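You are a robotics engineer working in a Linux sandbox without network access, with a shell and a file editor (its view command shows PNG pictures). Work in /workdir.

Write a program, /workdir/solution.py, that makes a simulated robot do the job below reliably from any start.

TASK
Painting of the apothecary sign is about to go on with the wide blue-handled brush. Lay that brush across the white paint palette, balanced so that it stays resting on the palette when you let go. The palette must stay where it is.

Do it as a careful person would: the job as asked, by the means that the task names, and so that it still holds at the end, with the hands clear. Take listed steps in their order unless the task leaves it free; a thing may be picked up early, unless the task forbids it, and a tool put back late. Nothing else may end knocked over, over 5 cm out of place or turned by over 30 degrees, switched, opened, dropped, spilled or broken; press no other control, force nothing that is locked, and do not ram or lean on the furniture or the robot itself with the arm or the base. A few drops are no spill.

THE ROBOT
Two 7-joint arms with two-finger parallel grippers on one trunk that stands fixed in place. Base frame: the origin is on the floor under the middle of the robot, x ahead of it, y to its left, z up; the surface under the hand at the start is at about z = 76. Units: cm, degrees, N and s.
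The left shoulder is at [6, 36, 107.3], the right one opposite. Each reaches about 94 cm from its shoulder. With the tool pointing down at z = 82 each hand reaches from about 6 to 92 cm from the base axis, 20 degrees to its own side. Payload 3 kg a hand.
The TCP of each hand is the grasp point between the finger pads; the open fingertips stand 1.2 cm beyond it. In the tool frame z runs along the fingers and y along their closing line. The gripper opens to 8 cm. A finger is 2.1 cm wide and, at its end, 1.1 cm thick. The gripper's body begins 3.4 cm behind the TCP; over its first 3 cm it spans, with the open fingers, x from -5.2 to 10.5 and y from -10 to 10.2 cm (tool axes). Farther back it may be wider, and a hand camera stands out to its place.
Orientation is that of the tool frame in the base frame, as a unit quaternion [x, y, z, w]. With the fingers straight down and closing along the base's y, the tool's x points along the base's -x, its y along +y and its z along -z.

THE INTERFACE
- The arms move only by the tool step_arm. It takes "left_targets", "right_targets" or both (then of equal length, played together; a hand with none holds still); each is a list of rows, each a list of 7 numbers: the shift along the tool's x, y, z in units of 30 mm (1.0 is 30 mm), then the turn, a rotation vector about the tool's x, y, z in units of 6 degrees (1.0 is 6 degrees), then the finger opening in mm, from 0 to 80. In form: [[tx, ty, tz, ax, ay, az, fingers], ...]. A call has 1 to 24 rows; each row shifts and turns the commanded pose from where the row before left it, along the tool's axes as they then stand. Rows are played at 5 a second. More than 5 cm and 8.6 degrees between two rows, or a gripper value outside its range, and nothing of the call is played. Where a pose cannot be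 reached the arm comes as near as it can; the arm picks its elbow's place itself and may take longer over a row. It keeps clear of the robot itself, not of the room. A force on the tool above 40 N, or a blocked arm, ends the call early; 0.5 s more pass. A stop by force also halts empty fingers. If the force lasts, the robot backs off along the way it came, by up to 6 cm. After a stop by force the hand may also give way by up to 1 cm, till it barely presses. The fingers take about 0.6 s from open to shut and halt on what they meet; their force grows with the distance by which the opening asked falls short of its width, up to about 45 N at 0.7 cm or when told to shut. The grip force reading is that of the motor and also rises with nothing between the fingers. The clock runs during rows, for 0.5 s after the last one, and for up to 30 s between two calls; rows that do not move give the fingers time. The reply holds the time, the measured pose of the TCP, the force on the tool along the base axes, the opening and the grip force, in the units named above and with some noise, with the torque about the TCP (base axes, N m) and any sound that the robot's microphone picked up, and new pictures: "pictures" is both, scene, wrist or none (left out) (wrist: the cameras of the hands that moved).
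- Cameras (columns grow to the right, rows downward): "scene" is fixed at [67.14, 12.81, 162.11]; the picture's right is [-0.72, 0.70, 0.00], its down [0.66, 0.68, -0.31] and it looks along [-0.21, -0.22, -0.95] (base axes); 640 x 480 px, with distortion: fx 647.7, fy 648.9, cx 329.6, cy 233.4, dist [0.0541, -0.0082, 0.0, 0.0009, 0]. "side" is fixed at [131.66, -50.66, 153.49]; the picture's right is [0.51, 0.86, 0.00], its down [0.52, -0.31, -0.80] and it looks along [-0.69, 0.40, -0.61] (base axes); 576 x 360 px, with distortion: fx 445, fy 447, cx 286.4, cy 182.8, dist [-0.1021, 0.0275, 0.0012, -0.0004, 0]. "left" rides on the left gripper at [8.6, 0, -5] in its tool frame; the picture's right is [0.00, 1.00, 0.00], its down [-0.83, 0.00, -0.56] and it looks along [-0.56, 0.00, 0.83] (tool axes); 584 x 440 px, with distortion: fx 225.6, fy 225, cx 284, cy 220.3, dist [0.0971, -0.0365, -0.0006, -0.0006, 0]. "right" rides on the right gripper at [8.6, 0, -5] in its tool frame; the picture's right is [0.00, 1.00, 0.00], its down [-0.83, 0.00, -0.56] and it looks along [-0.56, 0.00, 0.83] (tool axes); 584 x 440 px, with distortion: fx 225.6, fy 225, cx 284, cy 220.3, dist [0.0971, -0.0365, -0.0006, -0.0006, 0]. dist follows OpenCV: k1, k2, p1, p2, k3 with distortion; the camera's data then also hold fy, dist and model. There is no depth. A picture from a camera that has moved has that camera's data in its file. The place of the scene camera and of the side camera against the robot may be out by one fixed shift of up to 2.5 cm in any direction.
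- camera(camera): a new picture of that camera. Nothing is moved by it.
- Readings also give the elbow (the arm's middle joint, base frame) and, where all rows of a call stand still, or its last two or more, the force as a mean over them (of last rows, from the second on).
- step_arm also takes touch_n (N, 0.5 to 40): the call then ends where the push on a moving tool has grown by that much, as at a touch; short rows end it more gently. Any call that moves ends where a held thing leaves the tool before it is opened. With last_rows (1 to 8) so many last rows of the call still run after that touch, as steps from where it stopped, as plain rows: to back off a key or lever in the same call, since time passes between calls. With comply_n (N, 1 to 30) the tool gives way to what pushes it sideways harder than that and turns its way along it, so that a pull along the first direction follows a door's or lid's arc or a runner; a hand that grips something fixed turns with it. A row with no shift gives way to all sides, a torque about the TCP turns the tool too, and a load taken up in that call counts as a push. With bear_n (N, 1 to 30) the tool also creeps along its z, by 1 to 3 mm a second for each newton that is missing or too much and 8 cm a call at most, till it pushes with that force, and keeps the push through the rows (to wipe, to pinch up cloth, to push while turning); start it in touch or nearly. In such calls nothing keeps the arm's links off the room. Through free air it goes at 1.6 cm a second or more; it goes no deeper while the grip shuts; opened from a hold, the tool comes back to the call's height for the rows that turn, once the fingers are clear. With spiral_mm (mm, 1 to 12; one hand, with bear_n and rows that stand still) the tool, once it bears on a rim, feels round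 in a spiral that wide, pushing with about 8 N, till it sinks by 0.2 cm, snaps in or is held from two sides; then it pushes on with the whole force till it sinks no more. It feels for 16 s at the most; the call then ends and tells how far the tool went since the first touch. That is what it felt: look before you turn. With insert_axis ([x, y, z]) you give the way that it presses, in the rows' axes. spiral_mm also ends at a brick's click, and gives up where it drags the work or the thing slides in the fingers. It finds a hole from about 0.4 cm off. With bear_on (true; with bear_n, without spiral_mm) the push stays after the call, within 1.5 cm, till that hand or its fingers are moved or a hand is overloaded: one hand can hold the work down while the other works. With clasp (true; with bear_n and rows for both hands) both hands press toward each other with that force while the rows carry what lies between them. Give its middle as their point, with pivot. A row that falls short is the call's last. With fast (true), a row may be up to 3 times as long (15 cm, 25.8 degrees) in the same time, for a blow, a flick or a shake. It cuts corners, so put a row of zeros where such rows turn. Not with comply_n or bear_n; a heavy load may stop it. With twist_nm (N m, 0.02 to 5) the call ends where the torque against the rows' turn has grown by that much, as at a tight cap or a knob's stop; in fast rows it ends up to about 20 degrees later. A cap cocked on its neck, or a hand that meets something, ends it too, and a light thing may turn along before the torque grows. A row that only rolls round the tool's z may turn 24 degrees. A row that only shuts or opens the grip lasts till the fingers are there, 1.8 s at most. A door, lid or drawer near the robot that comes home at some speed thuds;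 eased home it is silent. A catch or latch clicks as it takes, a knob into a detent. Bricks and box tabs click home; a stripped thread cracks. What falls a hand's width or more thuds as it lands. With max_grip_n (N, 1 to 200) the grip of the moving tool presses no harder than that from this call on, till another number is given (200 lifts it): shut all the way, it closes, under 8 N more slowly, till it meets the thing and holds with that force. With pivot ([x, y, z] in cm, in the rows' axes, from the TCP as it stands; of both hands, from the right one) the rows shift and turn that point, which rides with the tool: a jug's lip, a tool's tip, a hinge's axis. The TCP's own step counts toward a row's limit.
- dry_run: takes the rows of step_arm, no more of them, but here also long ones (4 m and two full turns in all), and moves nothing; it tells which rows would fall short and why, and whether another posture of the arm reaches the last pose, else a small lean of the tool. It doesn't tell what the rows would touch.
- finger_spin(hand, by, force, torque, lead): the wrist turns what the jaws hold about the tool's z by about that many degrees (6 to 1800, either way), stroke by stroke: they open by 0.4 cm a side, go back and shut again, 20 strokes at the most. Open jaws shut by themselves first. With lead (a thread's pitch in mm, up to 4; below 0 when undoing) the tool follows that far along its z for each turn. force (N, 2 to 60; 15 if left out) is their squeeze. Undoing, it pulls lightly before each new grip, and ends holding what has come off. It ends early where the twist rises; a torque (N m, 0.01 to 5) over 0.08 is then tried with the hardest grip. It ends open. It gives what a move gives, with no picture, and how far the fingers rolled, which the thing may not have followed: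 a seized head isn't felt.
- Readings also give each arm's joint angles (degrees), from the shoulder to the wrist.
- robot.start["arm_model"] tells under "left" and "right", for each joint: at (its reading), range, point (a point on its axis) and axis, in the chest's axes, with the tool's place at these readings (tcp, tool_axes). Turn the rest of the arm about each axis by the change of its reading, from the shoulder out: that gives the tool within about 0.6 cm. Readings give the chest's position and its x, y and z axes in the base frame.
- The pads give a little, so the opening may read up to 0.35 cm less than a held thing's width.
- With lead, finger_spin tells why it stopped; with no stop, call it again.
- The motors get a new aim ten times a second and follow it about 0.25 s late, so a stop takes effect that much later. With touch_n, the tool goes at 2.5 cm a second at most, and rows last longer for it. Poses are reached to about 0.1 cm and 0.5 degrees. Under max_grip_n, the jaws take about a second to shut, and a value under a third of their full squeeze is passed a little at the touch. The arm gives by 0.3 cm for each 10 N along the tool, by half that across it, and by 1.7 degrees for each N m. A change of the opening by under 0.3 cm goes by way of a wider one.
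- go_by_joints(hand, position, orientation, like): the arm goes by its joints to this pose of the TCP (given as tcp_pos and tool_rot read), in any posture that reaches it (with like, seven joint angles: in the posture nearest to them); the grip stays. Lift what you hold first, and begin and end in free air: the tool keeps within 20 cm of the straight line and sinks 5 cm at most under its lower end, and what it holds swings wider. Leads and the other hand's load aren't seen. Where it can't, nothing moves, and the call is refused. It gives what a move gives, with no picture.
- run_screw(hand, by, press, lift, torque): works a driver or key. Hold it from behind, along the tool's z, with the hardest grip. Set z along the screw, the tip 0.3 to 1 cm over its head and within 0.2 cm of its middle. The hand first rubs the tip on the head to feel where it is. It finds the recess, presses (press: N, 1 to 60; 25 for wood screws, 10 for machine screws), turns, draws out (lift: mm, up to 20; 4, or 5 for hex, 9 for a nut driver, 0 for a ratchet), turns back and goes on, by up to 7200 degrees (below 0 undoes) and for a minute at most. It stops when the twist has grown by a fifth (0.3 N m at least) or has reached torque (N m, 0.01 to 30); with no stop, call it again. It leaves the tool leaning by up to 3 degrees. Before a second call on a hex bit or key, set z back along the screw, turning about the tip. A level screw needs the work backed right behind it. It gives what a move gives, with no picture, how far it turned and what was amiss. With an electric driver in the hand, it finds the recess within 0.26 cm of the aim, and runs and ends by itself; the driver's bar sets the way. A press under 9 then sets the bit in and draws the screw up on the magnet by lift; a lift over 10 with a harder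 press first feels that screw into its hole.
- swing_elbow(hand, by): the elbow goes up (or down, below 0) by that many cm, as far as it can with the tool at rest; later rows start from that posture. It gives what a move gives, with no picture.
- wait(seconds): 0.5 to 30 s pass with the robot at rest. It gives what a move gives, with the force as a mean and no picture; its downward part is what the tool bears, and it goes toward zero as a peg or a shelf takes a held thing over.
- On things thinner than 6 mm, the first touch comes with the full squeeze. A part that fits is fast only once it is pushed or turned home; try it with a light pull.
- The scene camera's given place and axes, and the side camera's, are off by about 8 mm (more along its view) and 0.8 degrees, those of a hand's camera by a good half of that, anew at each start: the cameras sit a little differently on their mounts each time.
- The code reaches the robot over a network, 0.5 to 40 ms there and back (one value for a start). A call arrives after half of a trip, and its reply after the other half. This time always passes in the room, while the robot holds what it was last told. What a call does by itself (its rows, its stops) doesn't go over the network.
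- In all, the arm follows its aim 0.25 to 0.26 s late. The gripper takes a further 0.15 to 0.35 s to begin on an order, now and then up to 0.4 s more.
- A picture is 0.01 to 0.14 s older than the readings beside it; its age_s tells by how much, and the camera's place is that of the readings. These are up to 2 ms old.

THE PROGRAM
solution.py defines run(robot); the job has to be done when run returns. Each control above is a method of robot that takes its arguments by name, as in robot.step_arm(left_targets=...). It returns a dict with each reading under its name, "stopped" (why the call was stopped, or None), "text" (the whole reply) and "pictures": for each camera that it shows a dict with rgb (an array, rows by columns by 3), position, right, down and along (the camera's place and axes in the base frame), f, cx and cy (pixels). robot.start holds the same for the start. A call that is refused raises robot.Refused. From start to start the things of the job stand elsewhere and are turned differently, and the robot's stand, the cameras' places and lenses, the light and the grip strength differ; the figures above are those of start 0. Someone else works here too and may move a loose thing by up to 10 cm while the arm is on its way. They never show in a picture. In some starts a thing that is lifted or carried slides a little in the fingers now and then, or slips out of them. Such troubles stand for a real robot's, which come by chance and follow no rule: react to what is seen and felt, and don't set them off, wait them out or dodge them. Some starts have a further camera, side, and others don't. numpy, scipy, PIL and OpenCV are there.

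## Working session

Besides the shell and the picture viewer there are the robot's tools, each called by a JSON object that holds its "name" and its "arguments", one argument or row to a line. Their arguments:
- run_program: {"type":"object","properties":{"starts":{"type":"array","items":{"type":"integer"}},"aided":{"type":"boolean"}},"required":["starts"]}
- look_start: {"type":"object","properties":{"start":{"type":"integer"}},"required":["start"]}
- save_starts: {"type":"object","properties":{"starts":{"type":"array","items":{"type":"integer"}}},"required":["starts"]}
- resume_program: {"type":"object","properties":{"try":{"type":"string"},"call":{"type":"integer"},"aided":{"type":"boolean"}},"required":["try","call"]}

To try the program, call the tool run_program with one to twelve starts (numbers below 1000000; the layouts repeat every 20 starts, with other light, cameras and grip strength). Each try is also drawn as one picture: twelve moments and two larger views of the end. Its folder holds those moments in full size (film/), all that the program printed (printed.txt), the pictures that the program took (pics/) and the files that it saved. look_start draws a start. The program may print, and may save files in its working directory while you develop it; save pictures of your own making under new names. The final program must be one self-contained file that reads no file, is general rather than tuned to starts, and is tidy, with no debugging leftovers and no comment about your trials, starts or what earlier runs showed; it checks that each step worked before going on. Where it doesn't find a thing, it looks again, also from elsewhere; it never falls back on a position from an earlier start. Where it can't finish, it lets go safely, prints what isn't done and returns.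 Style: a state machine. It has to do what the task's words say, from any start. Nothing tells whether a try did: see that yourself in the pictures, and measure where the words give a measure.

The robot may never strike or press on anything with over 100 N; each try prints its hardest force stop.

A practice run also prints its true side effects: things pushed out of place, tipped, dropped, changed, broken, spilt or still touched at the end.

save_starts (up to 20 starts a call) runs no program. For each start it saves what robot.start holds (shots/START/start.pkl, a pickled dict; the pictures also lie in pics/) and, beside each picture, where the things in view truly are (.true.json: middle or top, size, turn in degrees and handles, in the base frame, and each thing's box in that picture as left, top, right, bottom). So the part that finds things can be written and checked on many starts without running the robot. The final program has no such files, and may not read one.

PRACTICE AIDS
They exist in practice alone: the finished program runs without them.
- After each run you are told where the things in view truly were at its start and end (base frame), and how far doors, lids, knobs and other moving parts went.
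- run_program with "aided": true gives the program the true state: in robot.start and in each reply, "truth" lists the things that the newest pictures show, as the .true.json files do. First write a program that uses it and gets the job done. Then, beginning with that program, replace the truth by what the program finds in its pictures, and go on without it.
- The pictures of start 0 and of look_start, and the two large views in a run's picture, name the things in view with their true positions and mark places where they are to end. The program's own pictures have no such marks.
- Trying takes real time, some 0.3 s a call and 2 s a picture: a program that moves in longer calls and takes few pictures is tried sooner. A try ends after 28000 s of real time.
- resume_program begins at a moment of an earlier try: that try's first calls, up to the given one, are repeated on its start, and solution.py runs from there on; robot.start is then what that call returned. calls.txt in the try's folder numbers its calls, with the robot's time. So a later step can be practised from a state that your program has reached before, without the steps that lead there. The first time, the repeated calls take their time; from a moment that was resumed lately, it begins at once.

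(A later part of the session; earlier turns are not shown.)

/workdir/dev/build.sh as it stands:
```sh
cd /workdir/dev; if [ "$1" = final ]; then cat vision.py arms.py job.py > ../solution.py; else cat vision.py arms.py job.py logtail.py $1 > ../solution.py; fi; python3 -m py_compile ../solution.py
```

{"name": "run_program", "arguments": {
  "starts": [21,36,52,3,7,10],
  "aided": true
}}

```text
start 21: the program ran to its end; ended at 169 s after 112 calls; force stops 0; side effects: none; picture: runs/026_start21/film.png
truly, at the start (base frame, cm): varnish brush middle [56.0, -3.5, 76.7], turned -88.0 degrees; paint palette middle [84.3, -8.8, 76.6], turned -90.0 degrees; tube cap middle [59.8, 19.2, 78.4], turned 93.0 degrees; tube cap middle [60.3, 29.5, 78.4], turned 87.0 degrees; lamp black paint tube middle [68.1, 19.6, 77.3], turned 93.0 degrees; tube cap middle [59.3, 36.3, 78.4], turned 92.0 degrees; antique gold paint tube middle [68.6, 29.0, 77.3], turned 87.0 degrees; copper paint tube middle [67.6, 36.6, 77.3], turned 92.0 degrees; tube cap middle [59.8, 45.0, 78.4], turned 90.0 degrees; olive green paint tube middle [68.1, 45.0, 77.3], turned 90.0 degrees; terry rag middle [70.7, -12.0, 76.9]; flat paint brush middle [63.8, -54.6, 76.7], turned 63.0 degrees; apothecary sign middle [78.6, -36.1, 76.6], turned -90.0 degrees; tube cap middle [67.7, -57.5, 78.4], turned 92.0 degrees; felt sheet middle [81.0, -36.7, 76.1]
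truly, at the end (base frame, cm): varnish brush middle [84.6, -8.9, 77.9], turned -34.0 degrees; paint palette middle [84.3, -8.8, 76.6], turned -90.0 degrees; tube cap middle [59.8, 45.0, 78.4], turned 90.0 degrees; tube cap middle [59.3, 36.3, 78.4], turned 92.0 degrees; tube cap middle [60.3, 29.5, 78.4], turned 87.0 degrees; copper paint tube middle [67.6, 36.6, 77.3], turned 92.0 degrees; olive green paint tube middle [68.1, 45.0, 77.3], turned 90.0 degrees; flat paint brush middle [63.8, -54.6, 76.7], turned 63.0 degrees; tube cap middle [59.8, 19.2, 78.4], turned 93.0 degrees; antique gold paint tube middle [68.6, 29.0, 77.3], turned 87.0 degrees; tube cap middle [67.7, -57.5, 78.4], turned 92.0 degrees; lamp black paint tube middle [68.1, 19.6, 77.3], turned 93.0 degrees; pearl grey paint tube middle [76.0, -57.3, 77.3], turned 92.0 degrees; apothecary sign middle [78.6, -36.1, 76.6], turned -90.0 degrees
The brush rests across the palette.

start 36: the program ran to its end; ended at 117 s after 77 calls; force stops 0; side effects: none; picture: runs/026_start36/film.png
truly, at the start (base frame, cm): varnish brush middle [50.8, 2.5, 76.7], turned 84.0 degrees; paint palette middle [74.3, -8.8, 76.6], turned -90.0 degrees; lamp black paint tube middle [58.1, 19.6, 77.3], turned 93.0 degrees; tube cap middle [49.8, 19.2, 78.4], turned 93.0 degrees; antique gold paint tube middle [58.6, 29.0, 77.3], turned 87.0 degrees; tube cap middle [50.3, 29.5, 78.4], turned 87.0 degrees; terry rag middle [60.7, -12.0, 76.9]; copper paint tube middle [57.6, 36.7, 77.3], turned 92.0 degrees; tube cap middle [49.3, 36.3, 78.4], turned 92.0 degrees; apothecary sign middle [68.6, -36.1, 76.6], turned -90.0 degrees; felt scrap middle [79.0, 3.6, 77.2]; felt sheet middle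 [71.0, -36.7, 76.1]; olive green paint tube middle [58.1, 45.0, 77.3], turned 90.0 degrees; detail brush middle [78.0, 36.0, 76.3], turned -86.0 degrees; tube cap middle [49.8, 45.0, 78.4], turned 90.0 degrees; flat paint brush middle [53.8, -54.6, 76.7], turned 63.0 degrees
truly, at the end (base frame, cm): varnish brush middle [74.3, -9.0, 77.9], turned -39.0 degrees; paint palette middle [74.3, -8.8, 76.6], turned -90.0 degrees; tube cap middle [49.8, 45.0, 78.4], turned 90.0 degrees; tube cap middle [49.3, 36.3, 78.4], turned 92.0 degrees; tube cap middle [50.3, 29.5, 78.4], turned 87.0 degrees; olive green paint tube middle [58.1, 45.0, 77.3], turned 90.0 degrees; copper paint tube middle [57.6, 36.7, 77.3], turned 92.0 degrees; flat paint brush middle [53.8, -54.6, 76.7], turned 63.0 degrees; antique gold paint tube middle [58.6, 29.0, 77.3], turned 87.0 degrees; tube cap middle [57.7, -57.5, 78.4], turned 92.0 degrees; tube cap middle [49.8, 19.2, 78.4], turned 93.0 degrees; apothecary sign middle [68.6, -36.1, 76.6], turned -90.0 degrees; pearl grey paint tube middle [66.0, -57.3, 77.3], turned 92.0 degrees; lamp black paint tube middle [58.1, 19.6, 77.3], turned 93.0 degrees; felt sheet middle [71.0, -36.7, 76.1]
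The brush rests across the palette.

start 52: the program ran to its end; ended at 101 s after 66 calls; force stops 0; side effects: none; picture: runs/026_start52/film.png
truly, at the start (base frame, cm): varnish brush middle [55.8, 3.7, 76.7], turned 80.0 degrees; paint palette middle [79.3, -3.8, 76.6], turned -90.0 degrees; lamp black paint tube middle [63.1, 24.6, 77.3], turned 93.0 degrees; tube cap middle [54.8, 24.2, 78.4], turned 93.0 degrees; antique gold paint tube middle [63.6, 34.0, 77.3], turned 87.0 degrees; tube cap middle [55.3, 34.5, 78.4], turned 87.0 degrees; copper paint tube middle [62.6, 41.7, 77.3], turned 92.0 degrees; tube cap middle [54.3, 41.3, 78.4], turned 92.0 degrees; felt scrap middle [84.0, 8.7, 77.2]; detail brush middle [83.0, 41.0, 76.3], turned -86.0 degrees; olive green paint tube middle [63.1, 50.0, 77.3], turned 90.0 degrees; tube cap middle [54.8, 50.0, 78.4], turned 90.0 degrees; apothecary sign middle [73.6, -31.1, 76.6], turned -90.0 degrees; terry rag middle [65.7, -7.0, 76.9]; mixing cup middle [97.0, 25.0, 79.5], turned -90.0 degrees; flat paint brush middle [58.8, -49.6, 76.7], turned 63.0 degrees
truly, at the end (base frame, cm): varnish brush middle [79.4, -4.0, 77.9], turned -40.0 degrees; paint palette middle [79.3, -3.8, 76.6], turned -90.0 degrees; tube cap middle [54.3, 41.3, 78.4], turned 92.0 degrees; tube cap middle [54.8, 50.0, 78.4], turned 90.0 degrees; tube cap middle [55.3, 34.5, 78.4], turned 87.0 degrees; copper paint tube middle [62.6, 41.7, 77.3], turned 92.0 degrees; flat paint brush middle [58.8, -49.6, 76.7], turned 63.0 degrees; tube cap middle [54.8, 24.2, 78.4], turned 93.0 degrees; olive green paint tube middle [63.1, 50.0, 77.3], turned 90.0 degrees; tube cap middle [62.7, -52.5, 78.4],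 turned 92.0 degrees; antique gold paint tube middle [63.6, 34.0, 77.3], turned 87.0 degrees; lamp black paint tube middle [63.1, 24.6, 77.3], turned 93.0 degrees; pearl grey paint tube middle [71.0, -52.3, 77.3], turned 92.0 degrees; apothecary sign middle [73.6, -31.1, 76.6], turned -90.0 degrees; felt sheet middle [76.1, -31.7, 76.1]
The brush rests across the palette.

start 3: the program ran to its end; ended at 106 s after 74 calls; force stops 0; side effects: none; picture: runs/026_start3/film.png
truly, at the start (base frame, cm): varnish brush middle [56.6, 9.7, 76.7], turned -169.0 degrees; paint palette middle [79.3, -8.8, 76.6], turned -90.0 degrees; tube cap middle [55.3, 29.5, 78.4], turned 87.0 degrees; tube cap middle [54.8, 19.2, 78.4], turned 93.0 degrees; antique gold paint tube middle [63.6, 29.0, 77.3], turned 87.0 degrees; lamp black paint tube middle [63.1, 19.6, 77.3], turned 93.0 degrees; terry rag middle [65.7, -12.0, 76.9]; tube cap middle [54.3, 36.3, 78.4], turned 92.0 degrees; copper paint tube middle [62.6, 36.7, 77.3], turned 92.0 degrees; tube cap middle [54.8, 45.0, 78.4], turned 90.0 degrees; olive green paint tube middle [63.1, 45.0, 77.3], turned 90.0 degrees; apothecary sign middle [73.6, -36.1, 76.6], turned -90.0 degrees; detail brush middle [83.0, 36.0, 76.3], turned -86.0 degrees; felt sheet middle [76.0, -36.7, 76.1]; felt scrap middle [84.0, 3.6, 77.2]; flat paint brush middle [58.8, -54.6, 76.7], turned 63.0 degrees
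truly, at the end (base frame, cm): varnish brush middle [79.6, -8.8, 77.9], turned -40.0 degrees; paint palette middle [79.3, -8.8, 76.6], turned -90.0 degrees; tube cap middle [54.8, 45.0, 78.4], turned 90.0 degrees; tube cap middle [54.3, 36.3, 78.4], turned 92.0 degrees; tube cap middle [55.3, 29.5, 78.4], turned 87.0 degrees; olive green paint tube middle [63.1, 45.0, 77.3], turned 90.0 degrees; copper paint tube middle [62.6, 36.7, 77.3], turned 92.0 degrees; flat paint brush middle [58.8, -54.6, 76.7], turned 63.0 degrees; antique gold paint tube middle [63.6, 29.0, 77.3], turned 87.0 degrees; tube cap middle [62.7, -57.5, 78.4], turned 92.0 degrees; tube cap middle [54.8, 19.2, 78.4], turned 93.0 degrees; lamp black paint tube middle [63.1, 19.6, 77.3], turned 93.0 degrees; apothecary sign middle [73.6, -36.1, 76.6], turned -90.0 degrees; pearl grey paint tube middle [71.0, -57.3, 77.3], turned 92.0 degrees; felt sheet middle [76.0, -36.7, 76.1]
The brush rests across the palette.

start 7: the program ran to its end; ended at 158 s after 113 calls; force stops 0; side effects: none; picture: runs/026_start7/film.png
truly, at the start (base frame, cm): varnish brush middle [62.4, 9.0, 76.7], turned 42.0 degrees; paint palette middle [79.3, -3.8, 76.6], turned -90.0 degrees; tube cap middle [54.8, 24.2, 78.4], turned 93.0 degrees; tube cap middle [55.3, 34.5, 78.4], turned 87.0 degrees; lamp black paint tube middle [63.1, 24.6, 77.3], turned 93.0 degrees; terry rag middle [65.7, -7.0, 76.9]; apothecary sign middle [73.6, -31.1, 76.6], turned -90.0 degrees; antique gold paint tube middle [63.6, 34.0, 77.3], turned 87.0 degrees; tube cap middle [54.3, 41.3, 78.4], turned 92.0 degrees; flat paint brush middle [58.8, -49.6, 76.7], turned 63.0 degrees; felt sheet middle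 [76.0, -31.7, 76.1]; copper paint tube middle [62.6, 41.7, 77.3], turned 92.0 degrees; tube cap middle [62.7, -52.5, 78.4], turned 92.0 degrees; tube cap middle [54.8, 50.0, 78.4], turned 90.0 degrees; pearl grey paint tube middle [71.0, -52.3, 77.3], turned 92.0 degrees; olive green paint tube middle [63.1, 50.0, 77.3], turned 90.0 degrees
truly, at the end (base frame, cm): varnish brush middle [79.5, -3.6, 77.9], turned -39.0 degrees; paint palette middle [79.3, -3.8, 76.6], turned -90.0 degrees; tube cap middle [54.3, 41.3, 78.4], turned 92.0 degrees; tube cap middle [54.8, 50.0, 78.4], turned 90.0 degrees; tube cap middle [55.3, 34.5, 78.4], turned 87.0 degrees; copper paint tube middle [62.6, 41.7, 77.3], turned 92.0 degrees; flat paint brush middle [58.8, -49.6, 76.7], turned 63.0 degrees; tube cap middle [54.8, 24.2, 78.4], turned 93.0 degrees; olive green paint tube middle [63.1, 50.0, 77.3], turned 90.0 degrees; antique gold paint tube middle [63.6, 34.0, 77.3], turned 87.0 degrees; tube cap middle [62.7, -52.5, 78.4], turned 92.0 degrees; lamp black paint tube middle [63.1, 24.6, 77.3], turned 93.0 degrees; pearl grey paint tube middle [71.0, -52.3, 77.3], turned 92.0 degrees; apothecary sign middle [73.6, -31.1, 76.6], turned -90.0 degrees
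The brush rests across the palette.

start 10: the program ran to its end; ended at 122 s after 76 calls; force stops 0; side effects: none; picture: runs/026_start10/film.png
truly, at the start (base frame, cm): varnish brush middle [56.6, -8.1, 76.7], turned -90.0 degrees; paint palette middle [79.3, -8.8, 76.6], turned -90.0 degrees; tube cap middle [54.8, 19.2, 78.4], turned 93.0 degrees; lamp black paint tube middle [63.1, 19.6, 77.3], turned 93.0 degrees; tube cap middle [55.3, 29.5, 78.4], turned 87.0 degrees; antique gold paint tube middle [63.6, 29.0, 77.3], turned 87.0 degrees; tube cap middle [54.3, 36.3, 78.4], turned 92.0 degrees; copper paint tube middle [62.6, 36.7, 77.3], turned 92.0 degrees; terry rag middle [65.7, -12.0, 76.9]; apothecary sign middle [73.6, -36.1, 76.6], turned -90.0 degrees; tube cap middle [54.8, 45.0, 78.4], turned 90.0 degrees; olive green paint tube middle [63.1, 45.0, 77.3], turned 90.0 degrees; flat paint brush middle [58.8, -54.6, 76.7], turned 63.0 degrees; felt sheet middle [76.0, -36.7, 76.1]; detail brush middle [83.0, 36.0, 76.3], turned -86.0 degrees; felt scrap middle [84.0, 3.6, 77.2]
truly, at the end (base frame, cm): varnish brush middle [79.5, -9.1, 77.9], turned -39.0 degrees; paint palette middle [79.3, -8.8, 76.6], turned -90.0 degrees; tube cap middle [54.8, 45.0, 78.4], turned 90.0 degrees; tube cap middle [54.3, 36.3, 78.4], turned 92.0 degrees; tube cap middle [55.3, 29.5, 78.4], turned 87.0 degrees; olive green paint tube middle [63.1, 45.0, 77.3], turned 90.0 degrees; copper paint tube middle [62.6, 36.7, 77.3], turned 92.0 degrees; flat paint brush middle [58.8, -54.6, 76.7], turned 63.0 degrees; antique gold paint tube middle [63.6, 29.0, 77.3], turned 87.0 degrees; tube cap middle [62.7, -57.5, 78.4], turned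 92.0 degrees; tube cap middle [54.8, 19.2, 78.4], turned 93.0 degrees; lamp black paint tube middle [63.1, 19.6, 77.3], turned 93.0 degrees; apothecary sign middle [73.6, -36.1, 76.6], turned -90.0 degrees; pearl grey paint tube middle [71.0, -57.3, 77.3], turned 92.0 degrees; felt sheet middle [76.0, -36.7, 76.1]
The brush rests across the palette.
```

```bash
cd /workdir; sh dev/build.sh final; wc -l solution.py; awk 'length>120' solution.py; grep -n -i -E 'truth|open\(|pickle|debug|trial|\bstart [0-9]|hook|_S\[' solution.py; md5sum solution.py
```

```text
1055 solution.py
41b89928483e21a2a7c7dea4beff628b  solution.py
```

{"name": "run_program", "arguments": {
  "starts": [100,101,102,103,104,105,106,107,108,109]
}}

```text
start 100: the program ran to its end; ended at 62 s after 43 calls; force stops 0; side effects: none; picture: runs/027_start100/film.png
truly, at the start (base frame, cm): varnish brush middle [50.6, 5.5, 76.7], turned -17.0 degrees; paint palette middle [74.3, -8.8, 76.6], turned -90.0 degrees; tube cap middle [50.3, 29.5, 78.4], turned 87.0 degrees; tube cap middle [49.8, 19.2, 78.4], turned 93.0 degrees; terry rag middle [60.7, -12.0, 76.9]; antique gold paint tube middle [58.6, 29.0, 77.3], turned 87.0 degrees; lamp black paint tube middle [58.1, 19.6, 77.3], turned 93.0 degrees; tube cap middle [49.3, 36.3, 78.4], turned 92.0 degrees; copper paint tube middle [57.6, 36.7, 77.3], turned 92.0 degrees; apothecary sign middle [68.6, -36.1, 76.6], turned -90.0 degrees; felt sheet middle [71.0, -36.7, 76.1]; tube cap middle [49.8, 45.0, 78.4], turned 90.0 degrees; olive green paint tube middle [58.1, 45.0, 77.3], turned 90.0 degrees; lattice medallion middle [87.1, -20.4, 76.2], turned -90.0 degrees; letter y middle [88.6, -23.1, 76.2], turned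 -90.0 degrees; letter a middle [89.4, -19.6, 76.2], turned -90.0 degrees
truly, at the end (base frame, cm): varnish brush middle [74.6, -9.0, 77.9], turned -40.0 degrees; paint palette middle [74.3, -8.8, 76.6], turned -90.0 degrees; tube cap middle [49.8, 45.0, 78.4], turned 90.0 degrees; tube cap middle [49.3, 36.3, 78.4], turned 92.0 degrees; tube cap middle [50.3, 29.5, 78.4], turned 87.0 degrees; olive green paint tube middle [58.1, 45.0, 77.3], turned 90.0 degrees; copper paint tube middle [57.6, 36.7, 77.3], turned 92.0 degrees; flat paint brush middle [53.8, -54.6, 76.7], turned 63.0 degrees; antique gold paint tube middle [58.6, 29.0, 77.3], turned 87.0 degrees; tube cap middle [57.7, -57.5, 78.4], turned 92.0 degrees; tube cap middle [49.8, 19.2, 78.4], turned 93.0 degrees; apothecary sign middle [68.6, -36.1, 76.6], turned -90.0 degrees; lamp black paint tube middle [58.1, 19.6, 77.3], turned 93.0 degrees; pearl grey paint tube middle [66.0, -57.3, 77.3], turned 92.0 degrees; felt sheet middle [71.0, -36.7, 76.1]
The brush rests across the palette.

start 101: the program ran to its end; ended at 63 s after 42 calls; force stops 0; side effects: none; picture: runs/027_start101/film.png
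truly, at the start (base frame, cm): varnish brush middle [56.0, -3.5, 76.7], turned -88.0 degrees; paint palette middle [84.3, -8.8, 76.6], turned -90.0 degrees; lamp black paint tube middle [68.1, 19.6, 77.3], turned 93.0 degrees; tube cap middle [59.8, 19.2, 78.4], turned 93.0 degrees; antique gold paint tube middle [68.6, 29.0, 77.3], turned 87.0 degrees; tube cap middle [60.3, 29.5, 78.4], turned 87.0 degrees; copper paint tube middle [67.6, 36.7, 77.3], turned 92.0 degrees; tube cap middle [59.3, 36.3, 78.4], turned 92.0 degrees; terry rag middle [70.7, -12.0, 76.9]; felt scrap middle [89.0, 3.7, 77.2]; apothecary sign middle [78.6, -36.1, 76.6], turned -90.0 degrees; olive green paint tube middle [68.1, 45.0, 77.3], turned 90.0 degrees; tube cap middle [59.8, 45.0, 78.4], turned 90.0 degrees; detail brush middle [88.0, 36.0, 76.3], turned -86.0 degrees; flat paint brush middle [63.8, -54.6, 76.7], turned 63.0 degrees; felt sheet middle [81.1, -36.7, 76.1]
truly, at the end (base frame, cm): varnish brush middle [84.3, -8.9, 77.9], turned -39.0 degrees; paint palette middle [84.3, -8.8, 76.6], turned -90.0 degrees; tube cap middle [59.8, 45.0, 78.4], turned 90.0 degrees; tube cap middle [59.3, 36.3, 78.4], turned 92.0 degrees; tube cap middle [60.3, 29.5, 78.4], turned 87.0 degrees; copper paint tube middle [67.6, 36.7, 77.3], turned 92.0 degrees; olive green paint tube middle [68.1, 45.0, 77.3], turned 90.0 degrees; flat paint brush middle [63.8, -54.6, 76.7], turned 63.0 degrees; antique gold paint tube middle [68.6, 29.0, 77.3], turned 87.0 degrees; tube cap middle [59.8, 19.2, 78.4], turned 93.0 degrees; tube cap middle [67.7, -57.5, 78.4], turned 92.0 degrees; lamp black paint tube middle [68.1, 19.6, 77.3], turned 93.0 degrees; pearl grey paint tube middle [76.0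, -57.3, 77.3], turned 92.0 degrees; apothecary sign middle [78.6, -36.1, 76.6], turned -90.0 degrees
The brush rests across the palette.

start 102: the program ran to its end; ended at 62 s after 42 calls; force stops 0; side effects: none; picture: runs/027_start102/film.png
truly, at the start (base frame, cm): varnish brush middle [48.2, -6.9, 76.7], turned -87.0 degrees; paint palette middle [74.3, -13.8, 76.6], turned -90.0 degrees; lamp black paint tube middle [58.1, 14.6, 77.3], turned 93.0 degrees; antique gold paint tube middle [58.6, 24.0, 77.3], turned 87.0 degrees; tube cap middle [49.8, 14.2, 78.4], turned 93.0 degrees; tube cap middle [50.3, 24.5, 78.4], turned 87.0 degrees; felt scrap middle [79.0, -1.4, 77.2]; terry rag middle [60.7, -17.0, 76.9]; detail brush middle [78.0, 31.0, 76.3], turned -86.0 degrees; copper paint tube middle [57.6, 31.7, 77.3], turned 92.0 degrees; apothecary sign middle [68.6, -41.1, 76.6], turned -90.0 degrees; mixing cup middle [92.0, 15.0, 79.5], turned -90.0 degrees; tube cap middle [49.3, 31.3, 78.4], turned 92.0 degrees; felt sheet middle [71.0, -41.7, 76.1]; flat paint brush middle [53.8, -59.6, 76.7], turned 63.0 degrees; varnish lid middle [96.0, 28.0, 83.3], turned -90.0 degrees
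truly, at the end (base frame, cm): varnish brush middle [74.2, -14.0, 77.9], turned -40.0 degrees; paint palette middle [74.3, -13.8, 76.6], turned -90.0 degrees; tube cap middle [49.8, 40.0, 78.4], turned 90.0 degrees; tube cap middle [49.3, 31.3, 78.4], turned 92.0 degrees; olive green paint tube middle [58.1, 40.0, 77.3], turned 90.0 degrees; copper paint tube middle [57.6, 31.7, 77.3], turned 92.0 degrees; tube cap middle [50.3, 24.5, 78.4], turned 87.0 degrees; flat paint brush middle [53.8, -59.6, 76.7], turned 63.0 degrees; antique gold paint tube middle [58.6, 24.0, 77.3], turned 87.0 degrees; tube cap middle [57.7, -62.5, 78.4], turned 92.0 degrees; apothecary sign middle [68.6, -41.1, 76.6], turned -90.0 degrees; tube cap middle [49.8, 14.2, 78.4], turned 93.0 degrees; felt sheet middle [71.0, -41.7, 76.1]; pearl grey paint tube middle [66.0, -62.3, 77.3], turned 92.0 degrees; lamp black paint tube middle [58.1, 14.6, 77.3], turned 93.0 degrees; terry rag middle [60.7, -17.0, 76.9]
The brush rests across the palette.

start 103: the program ran to its end; ended at 59 s after 42 calls; force stops 0; side effects: none; picture: runs/027_start103/film.png
truly, at the start (base frame, cm): varnish brush middle [56.6, 9.7, 76.7], turned -169.0 degrees; paint palette middle [79.3, -8.8, 76.6], turned -90.0 degrees; tube cap middle [55.3, 29.5, 78.4], turned 87.0 degrees; tube cap middle [54.3, 36.3, 78.4], turned 92.0 degrees; antique gold paint tube middle [63.6, 29.0, 77.3], turned 87.0 degrees; tube cap middle [54.8, 19.2, 78.4], turned 93.0 degrees; copper paint tube middle [62.6, 36.7, 77.3], turned 92.0 degrees; lamp black paint tube middle [63.1, 19.6, 77.3], turned 93.0 degrees; tube cap middle [54.8, 45.0, 78.4], turned 90.0 degrees; olive green paint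 tube middle [63.1, 45.0, 77.3], turned 90.0 degrees; terry rag middle [65.7, -12.0, 76.9]; apothecary sign middle [73.6, -36.1, 76.6], turned -90.0 degrees; felt sheet middle [76.0, -36.7, 76.1]; detail brush middle [83.0, 36.0, 76.3], turned -86.0 degrees; lattice medallion middle [92.1, -20.4, 76.2], turned -90.0 degrees; flat paint brush middle [58.8, -54.6, 76.7], turned 63.0 degrees
truly, at the end (base frame, cm): varnish brush middle [79.3, -8.9, 77.9], turned -40.0 degrees; paint palette middle [79.3, -8.8, 76.6], turned -90.0 degrees; tube cap middle [54.8, 45.0, 78.4], turned 90.0 degrees; tube cap middle [54.3, 36.3, 78.4], turned 92.0 degrees; tube cap middle [55.3, 29.5, 78.4], turned 87.0 degrees; olive green paint tube middle [63.1, 45.0, 77.3], turned 90.0 degrees; copper paint tube middle [62.6, 36.7, 77.3], turned 92.0 degrees; flat paint brush middle [58.8, -54.6, 76.7], turned 63.0 degrees; antique gold paint tube middle [63.6, 29.0, 77.3], turned 87.0 degrees; tube cap middle [62.7, -57.5, 78.4], turned 92.0 degrees; tube cap middle [54.8, 19.2, 78.4], turned 93.0 degrees; lamp black paint tube middle [63.1, 19.6, 77.3], turned 93.0 degrees; apothecary sign middle [73.6, -36.1, 76.6], turned -90.0 degrees; pearl grey paint tube middle [71.0, -57.3, 77.3], turned 92.0 degrees; felt sheet middle [76.0, -36.7, 76.1]
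The brush rests across the palette.

start 104: the program ran to its end; ended at 58 s after 41 calls; force stops 0; side effects: none; picture: runs/027_start104/film.png
truly, at the start (base frame, cm): varnish brush middle [53.3, -2.0, 76.7], turned 175.0 degrees; paint palette middle [74.3, -8.8, 76.6], turned -90.0 degrees; apothecary sign middle [68.6, -36.1, 76.6], turned -90.0 degrees; felt sheet middle [71.0, -36.7, 76.1]; lamp black paint tube middle [58.1, 19.6, 77.3], turned 93.0 degrees; tube cap middle [49.8, 19.2, 78.4], turned 93.0 degrees; antique gold paint tube middle [58.6, 29.0, 77.3], turned 87.0 degrees; tube cap middle [50.3, 29.5, 78.4], turned 87.0 degrees; flat paint brush middle [53.8, -54.6, 76.7], turned 63.0 degrees; terry rag middle [60.7, -12.0, 76.9]; copper paint tube middle [57.6, 36.7, 77.3], turned 92.0 degrees; tube cap middle [57.7, -57.5, 78.4], turned 92.0 degrees; pearl grey paint tube middle [66.0, -57.3, 77.3], turned 92.0 degrees; tube cap middle [49.3, 36.3, 78.4], turned 92.0 degrees; letter o middle [85.4, -37.5, 76.2], turned -90.0 degrees; bead trim middle [85.0, -40.4, 76.2], turned -90.0 degrees
truly, at the end (base frame, cm): varnish brush middle [74.3, -8.8, 77.9], turned 136.0 degrees; paint palette middle [74.3, -8.8, 76.6], turned -90.0 degrees; tube cap middle [49.8, 45.0, 78.4], turned 90.0 degrees; tube cap middle [49.3, 36.3, 78.4], turned 92.0 degrees; tube cap middle [50.3, 29.5, 78.4], turned 87.0 degrees; olive green paint tube middle [58.1, 45.0, 77.3], turned 90.0 degrees; copper paint tube middle [57.6, 36.7, 77.3], turned 92.0 degrees; flat paint brush middle [53.8, -54.6, 76.7], turned 63.0 degrees; antique gold paint tube middle [58.6, 29.0, 77.3], turned 87.0 degrees; tube cap middle [57.7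, -57.5, 78.4], turned 92.0 degrees; tube cap middle [49.8, 19.2, 78.4], turned 93.0 degrees; lamp black paint tube middle [58.1, 19.6, 77.3], turned 93.0 degrees; apothecary sign middle [68.6, -36.1, 76.6], turned -90.0 degrees; pearl grey paint tube middle [66.0, -57.3, 77.3], turned 92.0 degrees; felt sheet middle [71.0, -36.7, 76.1]
The brush rests across the palette.

start 105: the program ran to its end; ended at 58 s after 41 calls; force stops 0; side effects: none; picture: runs/027_start105/film.png
truly, at the start (base frame, cm): varnish brush middle [54.0, -7.2, 76.7], turned -67.0 degrees; paint palette middle [79.3, -8.8, 76.6], turned -90.0 degrees; tube cap middle [54.8, 19.2, 78.4], turned 93.0 degrees; tube cap middle [55.3, 29.5, 78.4], turned 87.0 degrees; lamp black paint tube middle [63.1, 19.6, 77.3], turned 93.0 degrees; terry rag middle [65.7, -12.0, 76.9]; apothecary sign middle [73.6, -36.1, 76.6], turned -90.0 degrees; antique gold paint tube middle [63.6, 29.0, 77.3], turned 87.0 degrees; tube cap middle [54.3, 36.3, 78.4], turned 92.0 degrees; felt sheet middle [76.0, -36.7, 76.1]; flat paint brush middle [58.8, -54.6, 76.7], turned 63.0 degrees; copper paint tube middle [62.6, 36.7, 77.3], turned 92.0 degrees; tube cap middle [54.8, 45.0, 78.4], turned 90.0 degrees; tube cap middle [62.7, -57.5, 78.4], turned 92.0 degrees; olive green paint tube middle [63.1, 45.0, 77.3], turned 90.0 degrees; pearl grey paint tube middle [71.0, -57.3, 77.3], turned 92.0 degrees
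truly, at the end (base frame, cm): varnish brush middle [79.3, -8.9, 77.9], turned -40.0 degrees; paint palette middle [79.3, -8.8, 76.6], turned -90.0 degrees; tube cap middle [54.8, 45.0, 78.4], turned 90.0 degrees; tube cap middle [54.3, 36.3, 78.4], turned 92.0 degrees; tube cap middle [55.3, 29.5, 78.4], turned 87.0 degrees; olive green paint tube middle [63.1, 45.0, 77.3], turned 90.0 degrees; copper paint tube middle [62.6, 36.7, 77.3], turned 92.0 degrees; flat paint brush middle [58.8, -54.6, 76.7], turned 63.0 degrees; antique gold paint tube middle [63.6, 29.0, 77.3], turned 87.0 degrees; tube cap middle [62.7, -57.5, 78.4], turned 92.0 degrees; tube cap middle [54.8, 19.2, 78.4], turned 93.0 degrees; lamp black paint tube middle [63.1, 19.6, 77.3], turned 93.0 degrees; apothecary sign middle [73.6, -36.1, 76.6], turned -90.0 degrees; pearl grey paint tube middle [71.0, -57.3, 77.3], turned 92.0 degrees; felt sheet middle [76.0, -36.7, 76.1]
The brush rests across the palette.

start 106: the program ran to its end; ended at 116 s after 85 calls; force stops 0; side effects: none; picture: runs/027_start106/film.png
truly, at the start (base frame, cm): varnish brush middle [48.6, -6.8, 76.7], turned 65.0 degrees; paint palette middle [74.3, -13.8, 76.6], turned -90.0 degrees; lamp black paint tube middle [58.1, 14.6, 77.3], turned 93.0 degrees; antique gold paint tube middle [58.6, 24.0, 77.3], turned 87.0 degrees; tube cap middle [49.8, 14.2, 78.4], turned 93.0 degrees; felt scrap middle [79.0, -1.3, 77.2]; tube cap middle [50.3, 24.5, 78.4], turned 87.0 degrees; apothecary sign middle [68.6, -41.1, 76.6], turned -90.0 degrees; copper paint tube middle [57.6, 31.7, 77.3], turned 92.0 degrees; terry rag middle [60.7, -17.0, 76.9]; detail brush middle [78.0,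 31.0, 76.3], turned -86.0 degrees; flat paint brush middle [53.8, -59.6, 76.7], turned 63.0 degrees; mixing cup middle [92.0, 15.0, 79.5], turned -90.0 degrees; felt sheet middle [71.1, -41.7, 76.1]; tube cap middle [49.3, 31.3, 78.4], turned 92.0 degrees; tube cap middle [57.7, -62.5, 78.4], turned 92.0 degrees
truly, at the end (base frame, cm): varnish brush middle [74.6, -14.1, 77.9], turned -39.0 degrees; paint palette middle [74.3, -13.8, 76.6], turned -90.0 degrees; tube cap middle [49.8, 40.0, 78.4], turned 90.0 degrees; tube cap middle [49.3, 31.3, 78.4], turned 92.0 degrees; olive green paint tube middle [58.1, 40.0, 77.3], turned 90.0 degrees; copper paint tube middle [57.6, 31.7, 77.3], turned 92.0 degrees; tube cap middle [50.3, 24.5, 78.4], turned 87.0 degrees; flat paint brush middle [53.8, -59.6, 76.7], turned 63.0 degrees; antique gold paint tube middle [58.6, 24.0, 77.3], turned 87.0 degrees; tube cap middle [57.7, -62.5, 78.4], turned 92.0 degrees; apothecary sign middle [68.6, -41.1, 76.6], turned -90.0 degrees; tube cap middle [49.8, 14.2, 78.4], turned 93.0 degrees; felt sheet middle [71.1, -41.7, 76.1]; pearl grey paint tube middle [66.0, -62.3, 77.3], turned 92.0 degrees; lamp black paint tube middle [58.1, 14.6, 77.3], turned 93.0 degrees; terry rag middle [60.7, -17.0, 76.9]
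The brush rests across the palette.

start 107: the program ran to its end; ended at 64 s after 43 calls; force stops 0; side effects: none; picture: runs/027_start107/film.png
truly, at the start (base frame, cm): varnish brush middle [62.4, 9.0, 76.7], turned 42.0 degrees; paint palette middle [79.3, -3.8, 76.6], turned -90.0 degrees; tube cap middle [54.8, 24.2, 78.4], turned 93.0 degrees; lamp black paint tube middle [63.1, 24.6, 77.3], turned 93.0 degrees; tube cap middle [55.3, 34.5, 78.4], turned 87.0 degrees; antique gold paint tube middle [63.6, 34.0, 77.3], turned 87.0 degrees; apothecary sign middle [73.6, -31.1, 76.6], turned -90.0 degrees; tube cap middle [54.3, 41.3, 78.4], turned 92.0 degrees; flat paint brush middle [58.8, -49.6, 76.7], turned 63.0 degrees; felt sheet middle [76.1, -31.7, 76.1]; copper paint tube middle [62.6, 41.7, 77.3], turned 92.0 degrees; tube cap middle [62.7, -52.5, 78.4], turned 92.0 degrees; terry rag middle [65.7, -7.0, 76.9]; pearl grey paint tube middle [71.0, -52.3, 77.3], turned 92.0 degrees; tube cap middle [54.8, 50.0, 78.4], turned 90.0 degrees; olive green paint tube middle [63.1, 50.0, 77.3], turned 90.0 degrees
truly, at the end (base frame, cm): varnish brush middle [79.4, -3.9, 77.9], turned -38.0 degrees; paint palette middle [79.3, -3.8, 76.6], turned -90.0 degrees; tube cap middle [54.3, 41.3, 78.4], turned 92.0 degrees; tube cap middle [54.8, 50.0, 78.4], turned 90.0 degrees; tube cap middle [55.3, 34.5, 78.4], turned 87.0 degrees; copper paint tube middle [62.6, 41.7, 77.3], turned 92.0 degrees; flat paint brush middle [58.8, -49.6, 76.7], turned 63.0 degrees; tube cap middle [54.8, 24.2, 78.4], turned 93.0 degrees; olive green paint tube middle [63.1, 50.0, 77.3], turned 90.0 degrees; tube cap middle [62.7, -52.5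, 78.4], turned 92.0 degrees; antique gold paint tube middle [63.6, 34.0, 77.3], turned 87.0 degrees; lamp black paint tube middle [63.1, 24.6, 77.3], turned 93.0 degrees; pearl grey paint tube middle [71.0, -52.3, 77.3], turned 92.0 degrees; apothecary sign middle [73.6, -31.1, 76.6], turned -90.0 degrees; felt sheet middle [76.1, -31.7, 76.1]
The brush rests across the palette.

start 108: the program ran to its end; ended at 83 s after 59 calls; force stops 0; side effects: none; picture: runs/027_start108/film.png
truly, at the start (base frame, cm): varnish brush middle [55.4, -3.8, 76.7], turned 11.0 degrees; paint palette middle [81.0, -15.4, 76.6], turned 85.0 degrees; lamp black paint tube middle [63.1, 14.6, 77.3], turned 93.0 degrees; antique gold paint tube middle [63.6, 24.0, 77.3], turned 87.0 degrees; tube cap middle [54.8, 14.2, 78.4], turned 93.0 degrees; tube cap middle [55.3, 24.5, 78.4], turned 87.0 degrees; copper paint tube middle [62.6, 31.7, 77.3], turned 92.0 degrees; tube cap middle [54.3, 31.3, 78.4], turned 92.0 degrees; apothecary sign middle [73.6, -41.1, 76.6], turned -90.0 degrees; terry rag middle [65.7, -17.0, 76.9]; detail brush middle [83.0, 31.0, 76.3], turned -86.0 degrees; felt scrap middle [84.0, -1.3, 77.2]; felt sheet middle [76.1, -41.7, 76.1]; olive green paint tube middle [63.1, 40.0, 77.3], turned 90.0 degrees; flat paint brush middle [58.8, -59.6, 76.7], turned 63.0 degrees; tube cap middle [54.8, 40.0, 78.4], turned 90.0 degrees
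truly, at the end (base frame, cm): varnish brush middle [81.1, -16.0, 77.9], turned -35.0 degrees; paint palette middle [81.0, -15.4, 76.6], turned 85.0 degrees; tube cap middle [54.8, 40.0, 78.4], turned 90.0 degrees; tube cap middle [54.3, 31.3, 78.4], turned 92.0 degrees; olive green paint tube middle [63.1, 40.0, 77.3], turned 90.0 degrees; tube cap middle [55.3, 24.5, 78.4], turned 87.0 degrees; copper paint tube middle [62.6, 31.7, 77.3], turned 92.0 degrees; flat paint brush middle [58.8, -59.6, 76.7], turned 63.0 degrees; antique gold paint tube middle [63.6, 24.0, 77.3], turned 87.0 degrees; tube cap middle [62.7, -62.5, 78.4], turned 92.0 degrees; tube cap middle [54.8, 14.2, 78.4], turned 93.0 degrees; apothecary sign middle [73.6, -41.1, 76.6], turned -90.0 degrees; lamp black paint tube middle [63.1, 14.6, 77.3], turned 93.0 degrees; pearl grey paint tube middle [71.0, -62.3, 77.3], turned 92.0 degrees; felt sheet middle [76.1, -41.7, 76.1]; terry rag middle [65.7, -17.0, 76.9]
The brush rests across the palette.

start 109: the program ran to its end; ended at 62 s after 43 calls; force stops 0; side effects: none; picture: runs/027_start109/film.png
truly, at the start (base frame, cm): varnish brush middle [59.0, 4.0, 76.7], turned -74.0 degrees; paint palette middle [84.3, -8.8, 76.6], turned -90.0 degrees; tube cap middle [59.8, 19.2, 78.4], turned 93.0 degrees; lamp black paint tube middle [68.1, 19.6, 77.3], turned 93.0 degrees; terry rag middle [70.7, -12.0, 76.9]; tube cap middle [60.3, 29.5, 78.4], turned 87.0 degrees; antique gold paint tube middle [68.6, 29.0, 77.3], turned 87.0 degrees; apothecary sign middle [78.6, -36.1, 76.6], turned -90.0 degrees; tube cap middle [59.3, 36.3, 78.4], turned 92.0 degrees; copper paint tube middle [67.6, 36.6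, 77.3], turned 92.0 degrees; felt sheet middle [81.0, -36.7, 76.1]; tube cap middle [59.8, 45.0, 78.4], turned 90.0 degrees; flat paint brush middle [63.8, -54.6, 76.7], turned 63.0 degrees; olive green paint tube middle [68.1, 45.0, 77.3], turned 90.0 degrees; felt scrap middle [89.0, 3.6, 77.2]; detail brush middle [88.0, 36.0, 76.3], turned -86.0 degrees
truly, at the end (base frame, cm): varnish brush middle [84.5, -9.1, 77.9], turned -40.0 degrees; paint palette middle [84.3, -8.8, 76.6], turned -90.0 degrees; tube cap middle [59.8, 45.0, 78.4], turned 90.0 degrees; tube cap middle [59.3, 36.3, 78.4], turned 92.0 degrees; tube cap middle [60.3, 29.5, 78.4], turned 87.0 degrees; copper paint tube middle [67.6, 36.6, 77.3], turned 92.0 degrees; olive green paint tube middle [68.1, 45.0, 77.3], turned 90.0 degrees; flat paint brush middle [63.8, -54.6, 76.7], turned 63.0 degrees; tube cap middle [59.8, 19.2, 78.4], turned 93.0 degrees; antique gold paint tube middle [68.6, 29.0, 77.3], turned 87.0 degrees; tube cap middle [67.7, -57.5, 78.4], turned 92.0 degrees; lamp black paint tube middle [68.1, 19.6, 77.3], turned 93.0 degrees; pearl grey paint tube middle [76.0, -57.3, 77.3], turned 92.0 degrees
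The brush rests across the palette.
```

View /workdir/runs/027_start106/film.png

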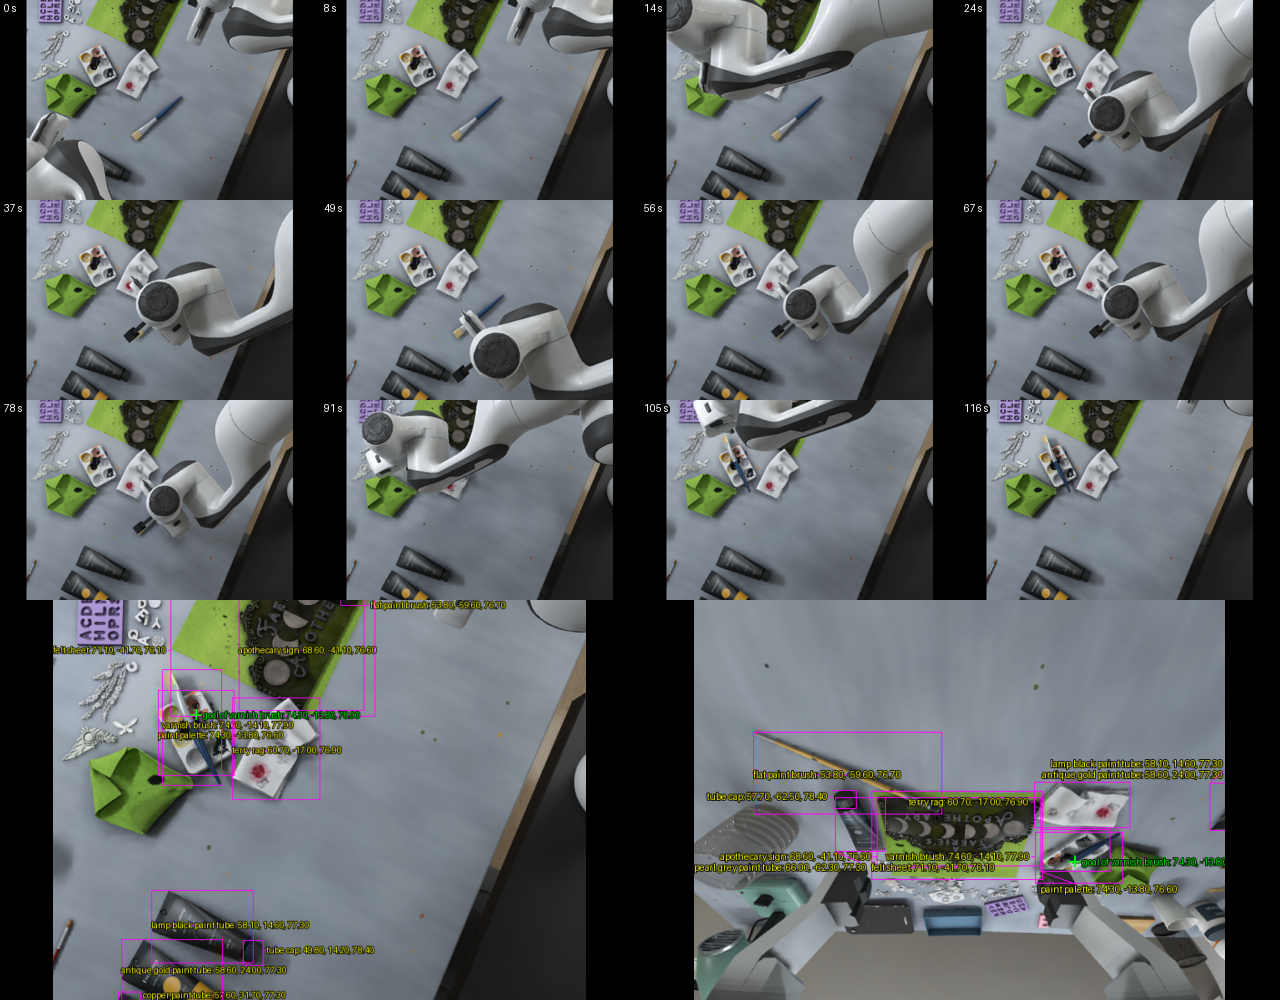

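View /workdir/runs/027_start108/film.png

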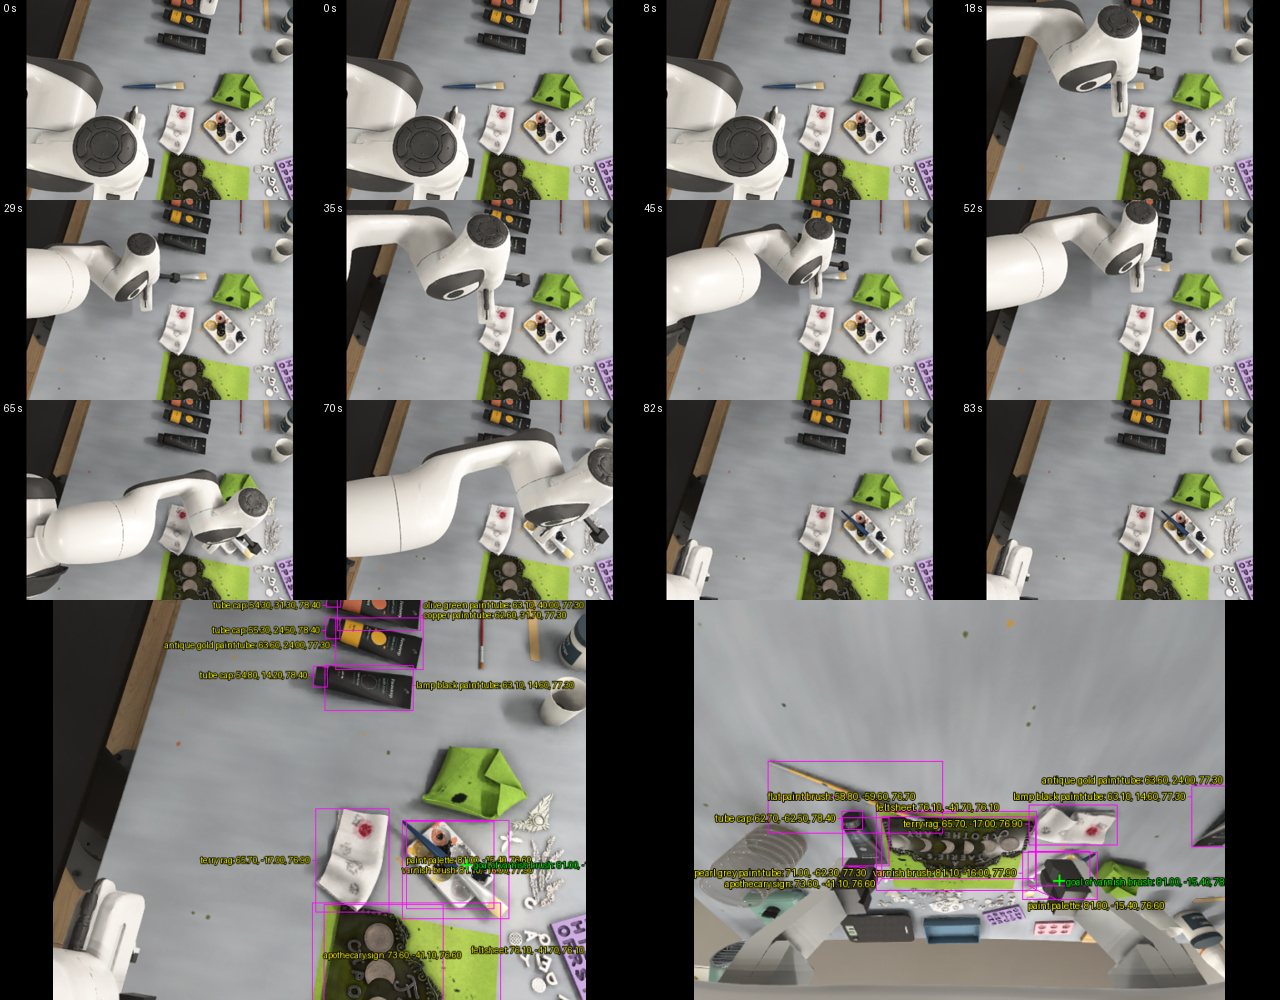

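```bash
cd /workdir; for s in 106 108 100; do echo == $s; awk '{printf "%s:%s:%s ", $1,$2,substr($4,1,4)}' runs/027_start$s/calls.txt; echo; ls runs/027_start$s/pics | grep png | tr '\n' ' '; echo; done
```

```text
== 106
1:0.3:came 2:4.9:step 3:4.9:dry_ 4:8.3:step 5:8.3:came 6:8.7:dry_ 7:11.8:step 8:11.8:came 9:13.5:dry_ 10:18.9:step 11:21.0:step 12:21.0:came 13:23.1:step 14:23.1:came 15:23.9:dry_ 16:25.2:step 17:28.6:step 18:31.1:step 19:31.1:came 20:32.7:step 21:32.7:came 22:34.8:step 23:34.9:came 24:34.9:came 25:37.3:step 26:38.1:dry_ 27:40.2:step 28:41.7:step 29:42.8:step 30:43.9:step 31:45.0:step 32:46.4:step 33:46.4:came 34:46.7:dry_ 35:48.8:step 36:48.8:came 37:50.8:step 38:50.8:came 39:51.5:dry_ 40:52.8:step 41:56.1:step 42:58.6:step 43:58.6:came 44:59.8:step 45:61.3:step 46:61.4:came 47:63.9:step 48:65.4:step 49:66.5:step 50:68.2:step 51:68.3:came 52:68.5:dry_ 53:70.2:step 54:70.3:came 55:72.4:step 56:72.4:came 57:73.2:dry_ 58:75.0:step 59:78.3:step 60:80.4:step 61:80.5:came 62:82.0:step 63:82.0:came 64:84.2:step 65:84.2:came 66:84.5:dry_ 67:88.1:step 68:88.2:came 69:88.2:came 70:90.9:step 71:93.8:step 72:93.9:came 73:98.3:step 74:99.6:step 75:101.3:step 76:103.0:step 77:103.0:dry_ 78:104.8:step 79:104.8:came 80:107.7:step 81:107.7:came 82:110.1:step 83:110.1:dry_ 84:115.4:step 85:116.2:step 
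000_left.png 000_right.png 000_scene.png 000_side.png 001_scene.png 006_scene.png 009_right.png 015_right.png 017_right.png 024_right.png 026_right.png 028_right.png 029_right.png 040_right.png 044_right.png 046_right.png 052_right.png 056_right.png 062_right.png 065_right.png 068_right.png 074_right.png 076_right.png 079_right.png 082_right.png 083_right.png 087_right.png 096_right.png 098_right.png 
== 108
1:0.1:came 2:4.2:step 3:4.2:dry_ 4:7.6:step 5:7.6:came 6:7.8:dry_ 7:10.6:step 8:10.6:came 9:12.3:dry_ 10:17.6:step 11:18.4:step 12:18.4:came 13:20.4:step 14:20.4:came 15:21.4:dry_ 16:22.7:step 17:25.8:step 18:28.6:step 19:28.6:came 20:29.8:step 21:31.7:step 22:33.5:step 23:33.5:dry_ 24:35.2:step 25:35.3:came 26:35.5:dry_ 27:37.3:step 28:37.3:came 29:39.5:step 30:39.5:came 31:40.3:dry_ 32:42.1:step 33:45.5:step 34:47.8:step 35:47.8:came 36:49.4:step 37:49.4:came 38:51.6:step 39:51.6:came 40:52.0:dry_ 41:55.1:step 42:55.1:came 43:55.2:came 44:58.0:step 45:60.9:step 46:61.0:came 47:65.0:step 48:66.5:step 49:68.2:step 50:70.0:step 51:70.0:dry_ 52:71.7:step 53:71.8:came 54:74.6:step 55:74.7:came 56:77.1:step 57:77.1:dry_ 58:82.5:step 59:83.2:step 
000_left.png 000_right.png 000_scene.png 000_side.png 001_scene.png 006_scene.png 009_right.png 014_right.png 016_right.png 023_right.png 030_right.png 033_right.png 035_right.png 042_right.png 044_right.png 047_right.png 050_right.png 051_right.png 055_right.png 064_right.png 066_right.png 
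== 100
1:0.1:came 2:4.5:step 3:4.5:dry_ 4:6.8:step 5:6.8:came 6:8.2:step 7:8.2:dry_ 8:10.1:step 9:10.1:came 10:11.7:dry_ 11:16.4:step 12:16.4:came 13:18.6:step 14:18.6:came 15:19.6:dry_ 16:20.9:step 17:24.2:step 18:26.7:step 19:26.7:came 20:28.2:step 21:28.2:came 22:30.4:step 23:30.4:came 24:30.7:dry_ 25:34.0:step 26:34.0:came 27:34.0:came 28:36.9:step 29:39.8:step 30:39.8:came 31:43.9:step 32:45.4:step 33:47.1:step 34:48.8:step 35:48.8:dry_ 36:50.5:step 37:50.5:came 38:53.3:step 39:53.3:came 40:55.7:step 41:55.8:dry_ 42:61.0:step 43:61.8:step 
000_left.png 000_right.png 000_scene.png 000_side.png 001_scene.png 006_scene.png 010_right.png 014_right.png 016_right.png 022_right.png 024_right.png 027_right.png 030_right.png 031_right.png 035_right.png 044_right.png 046_right.png 
```

```bash
cd /workdir; python3 - <<'E'
from PIL import Image, ImageDraw
names=['024','026','028','029','040','046','052','056','062','068','074','076']
W,H=389,293
im=Image.new('RGB',(W*4,H*3))
for i,n in enumerate(names):
    p=Image.open(f'runs/027_start106/pics/{n}_right.png').convert('RGB').resize((W,H))
    ImageDraw.Draw(p).text((4,4),n,fill=(255,255,0))
    im.paste(p,(W*(i%4),H*(i//4)))
im.save('dev/v.png')
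E
```

```text
(no output)
```

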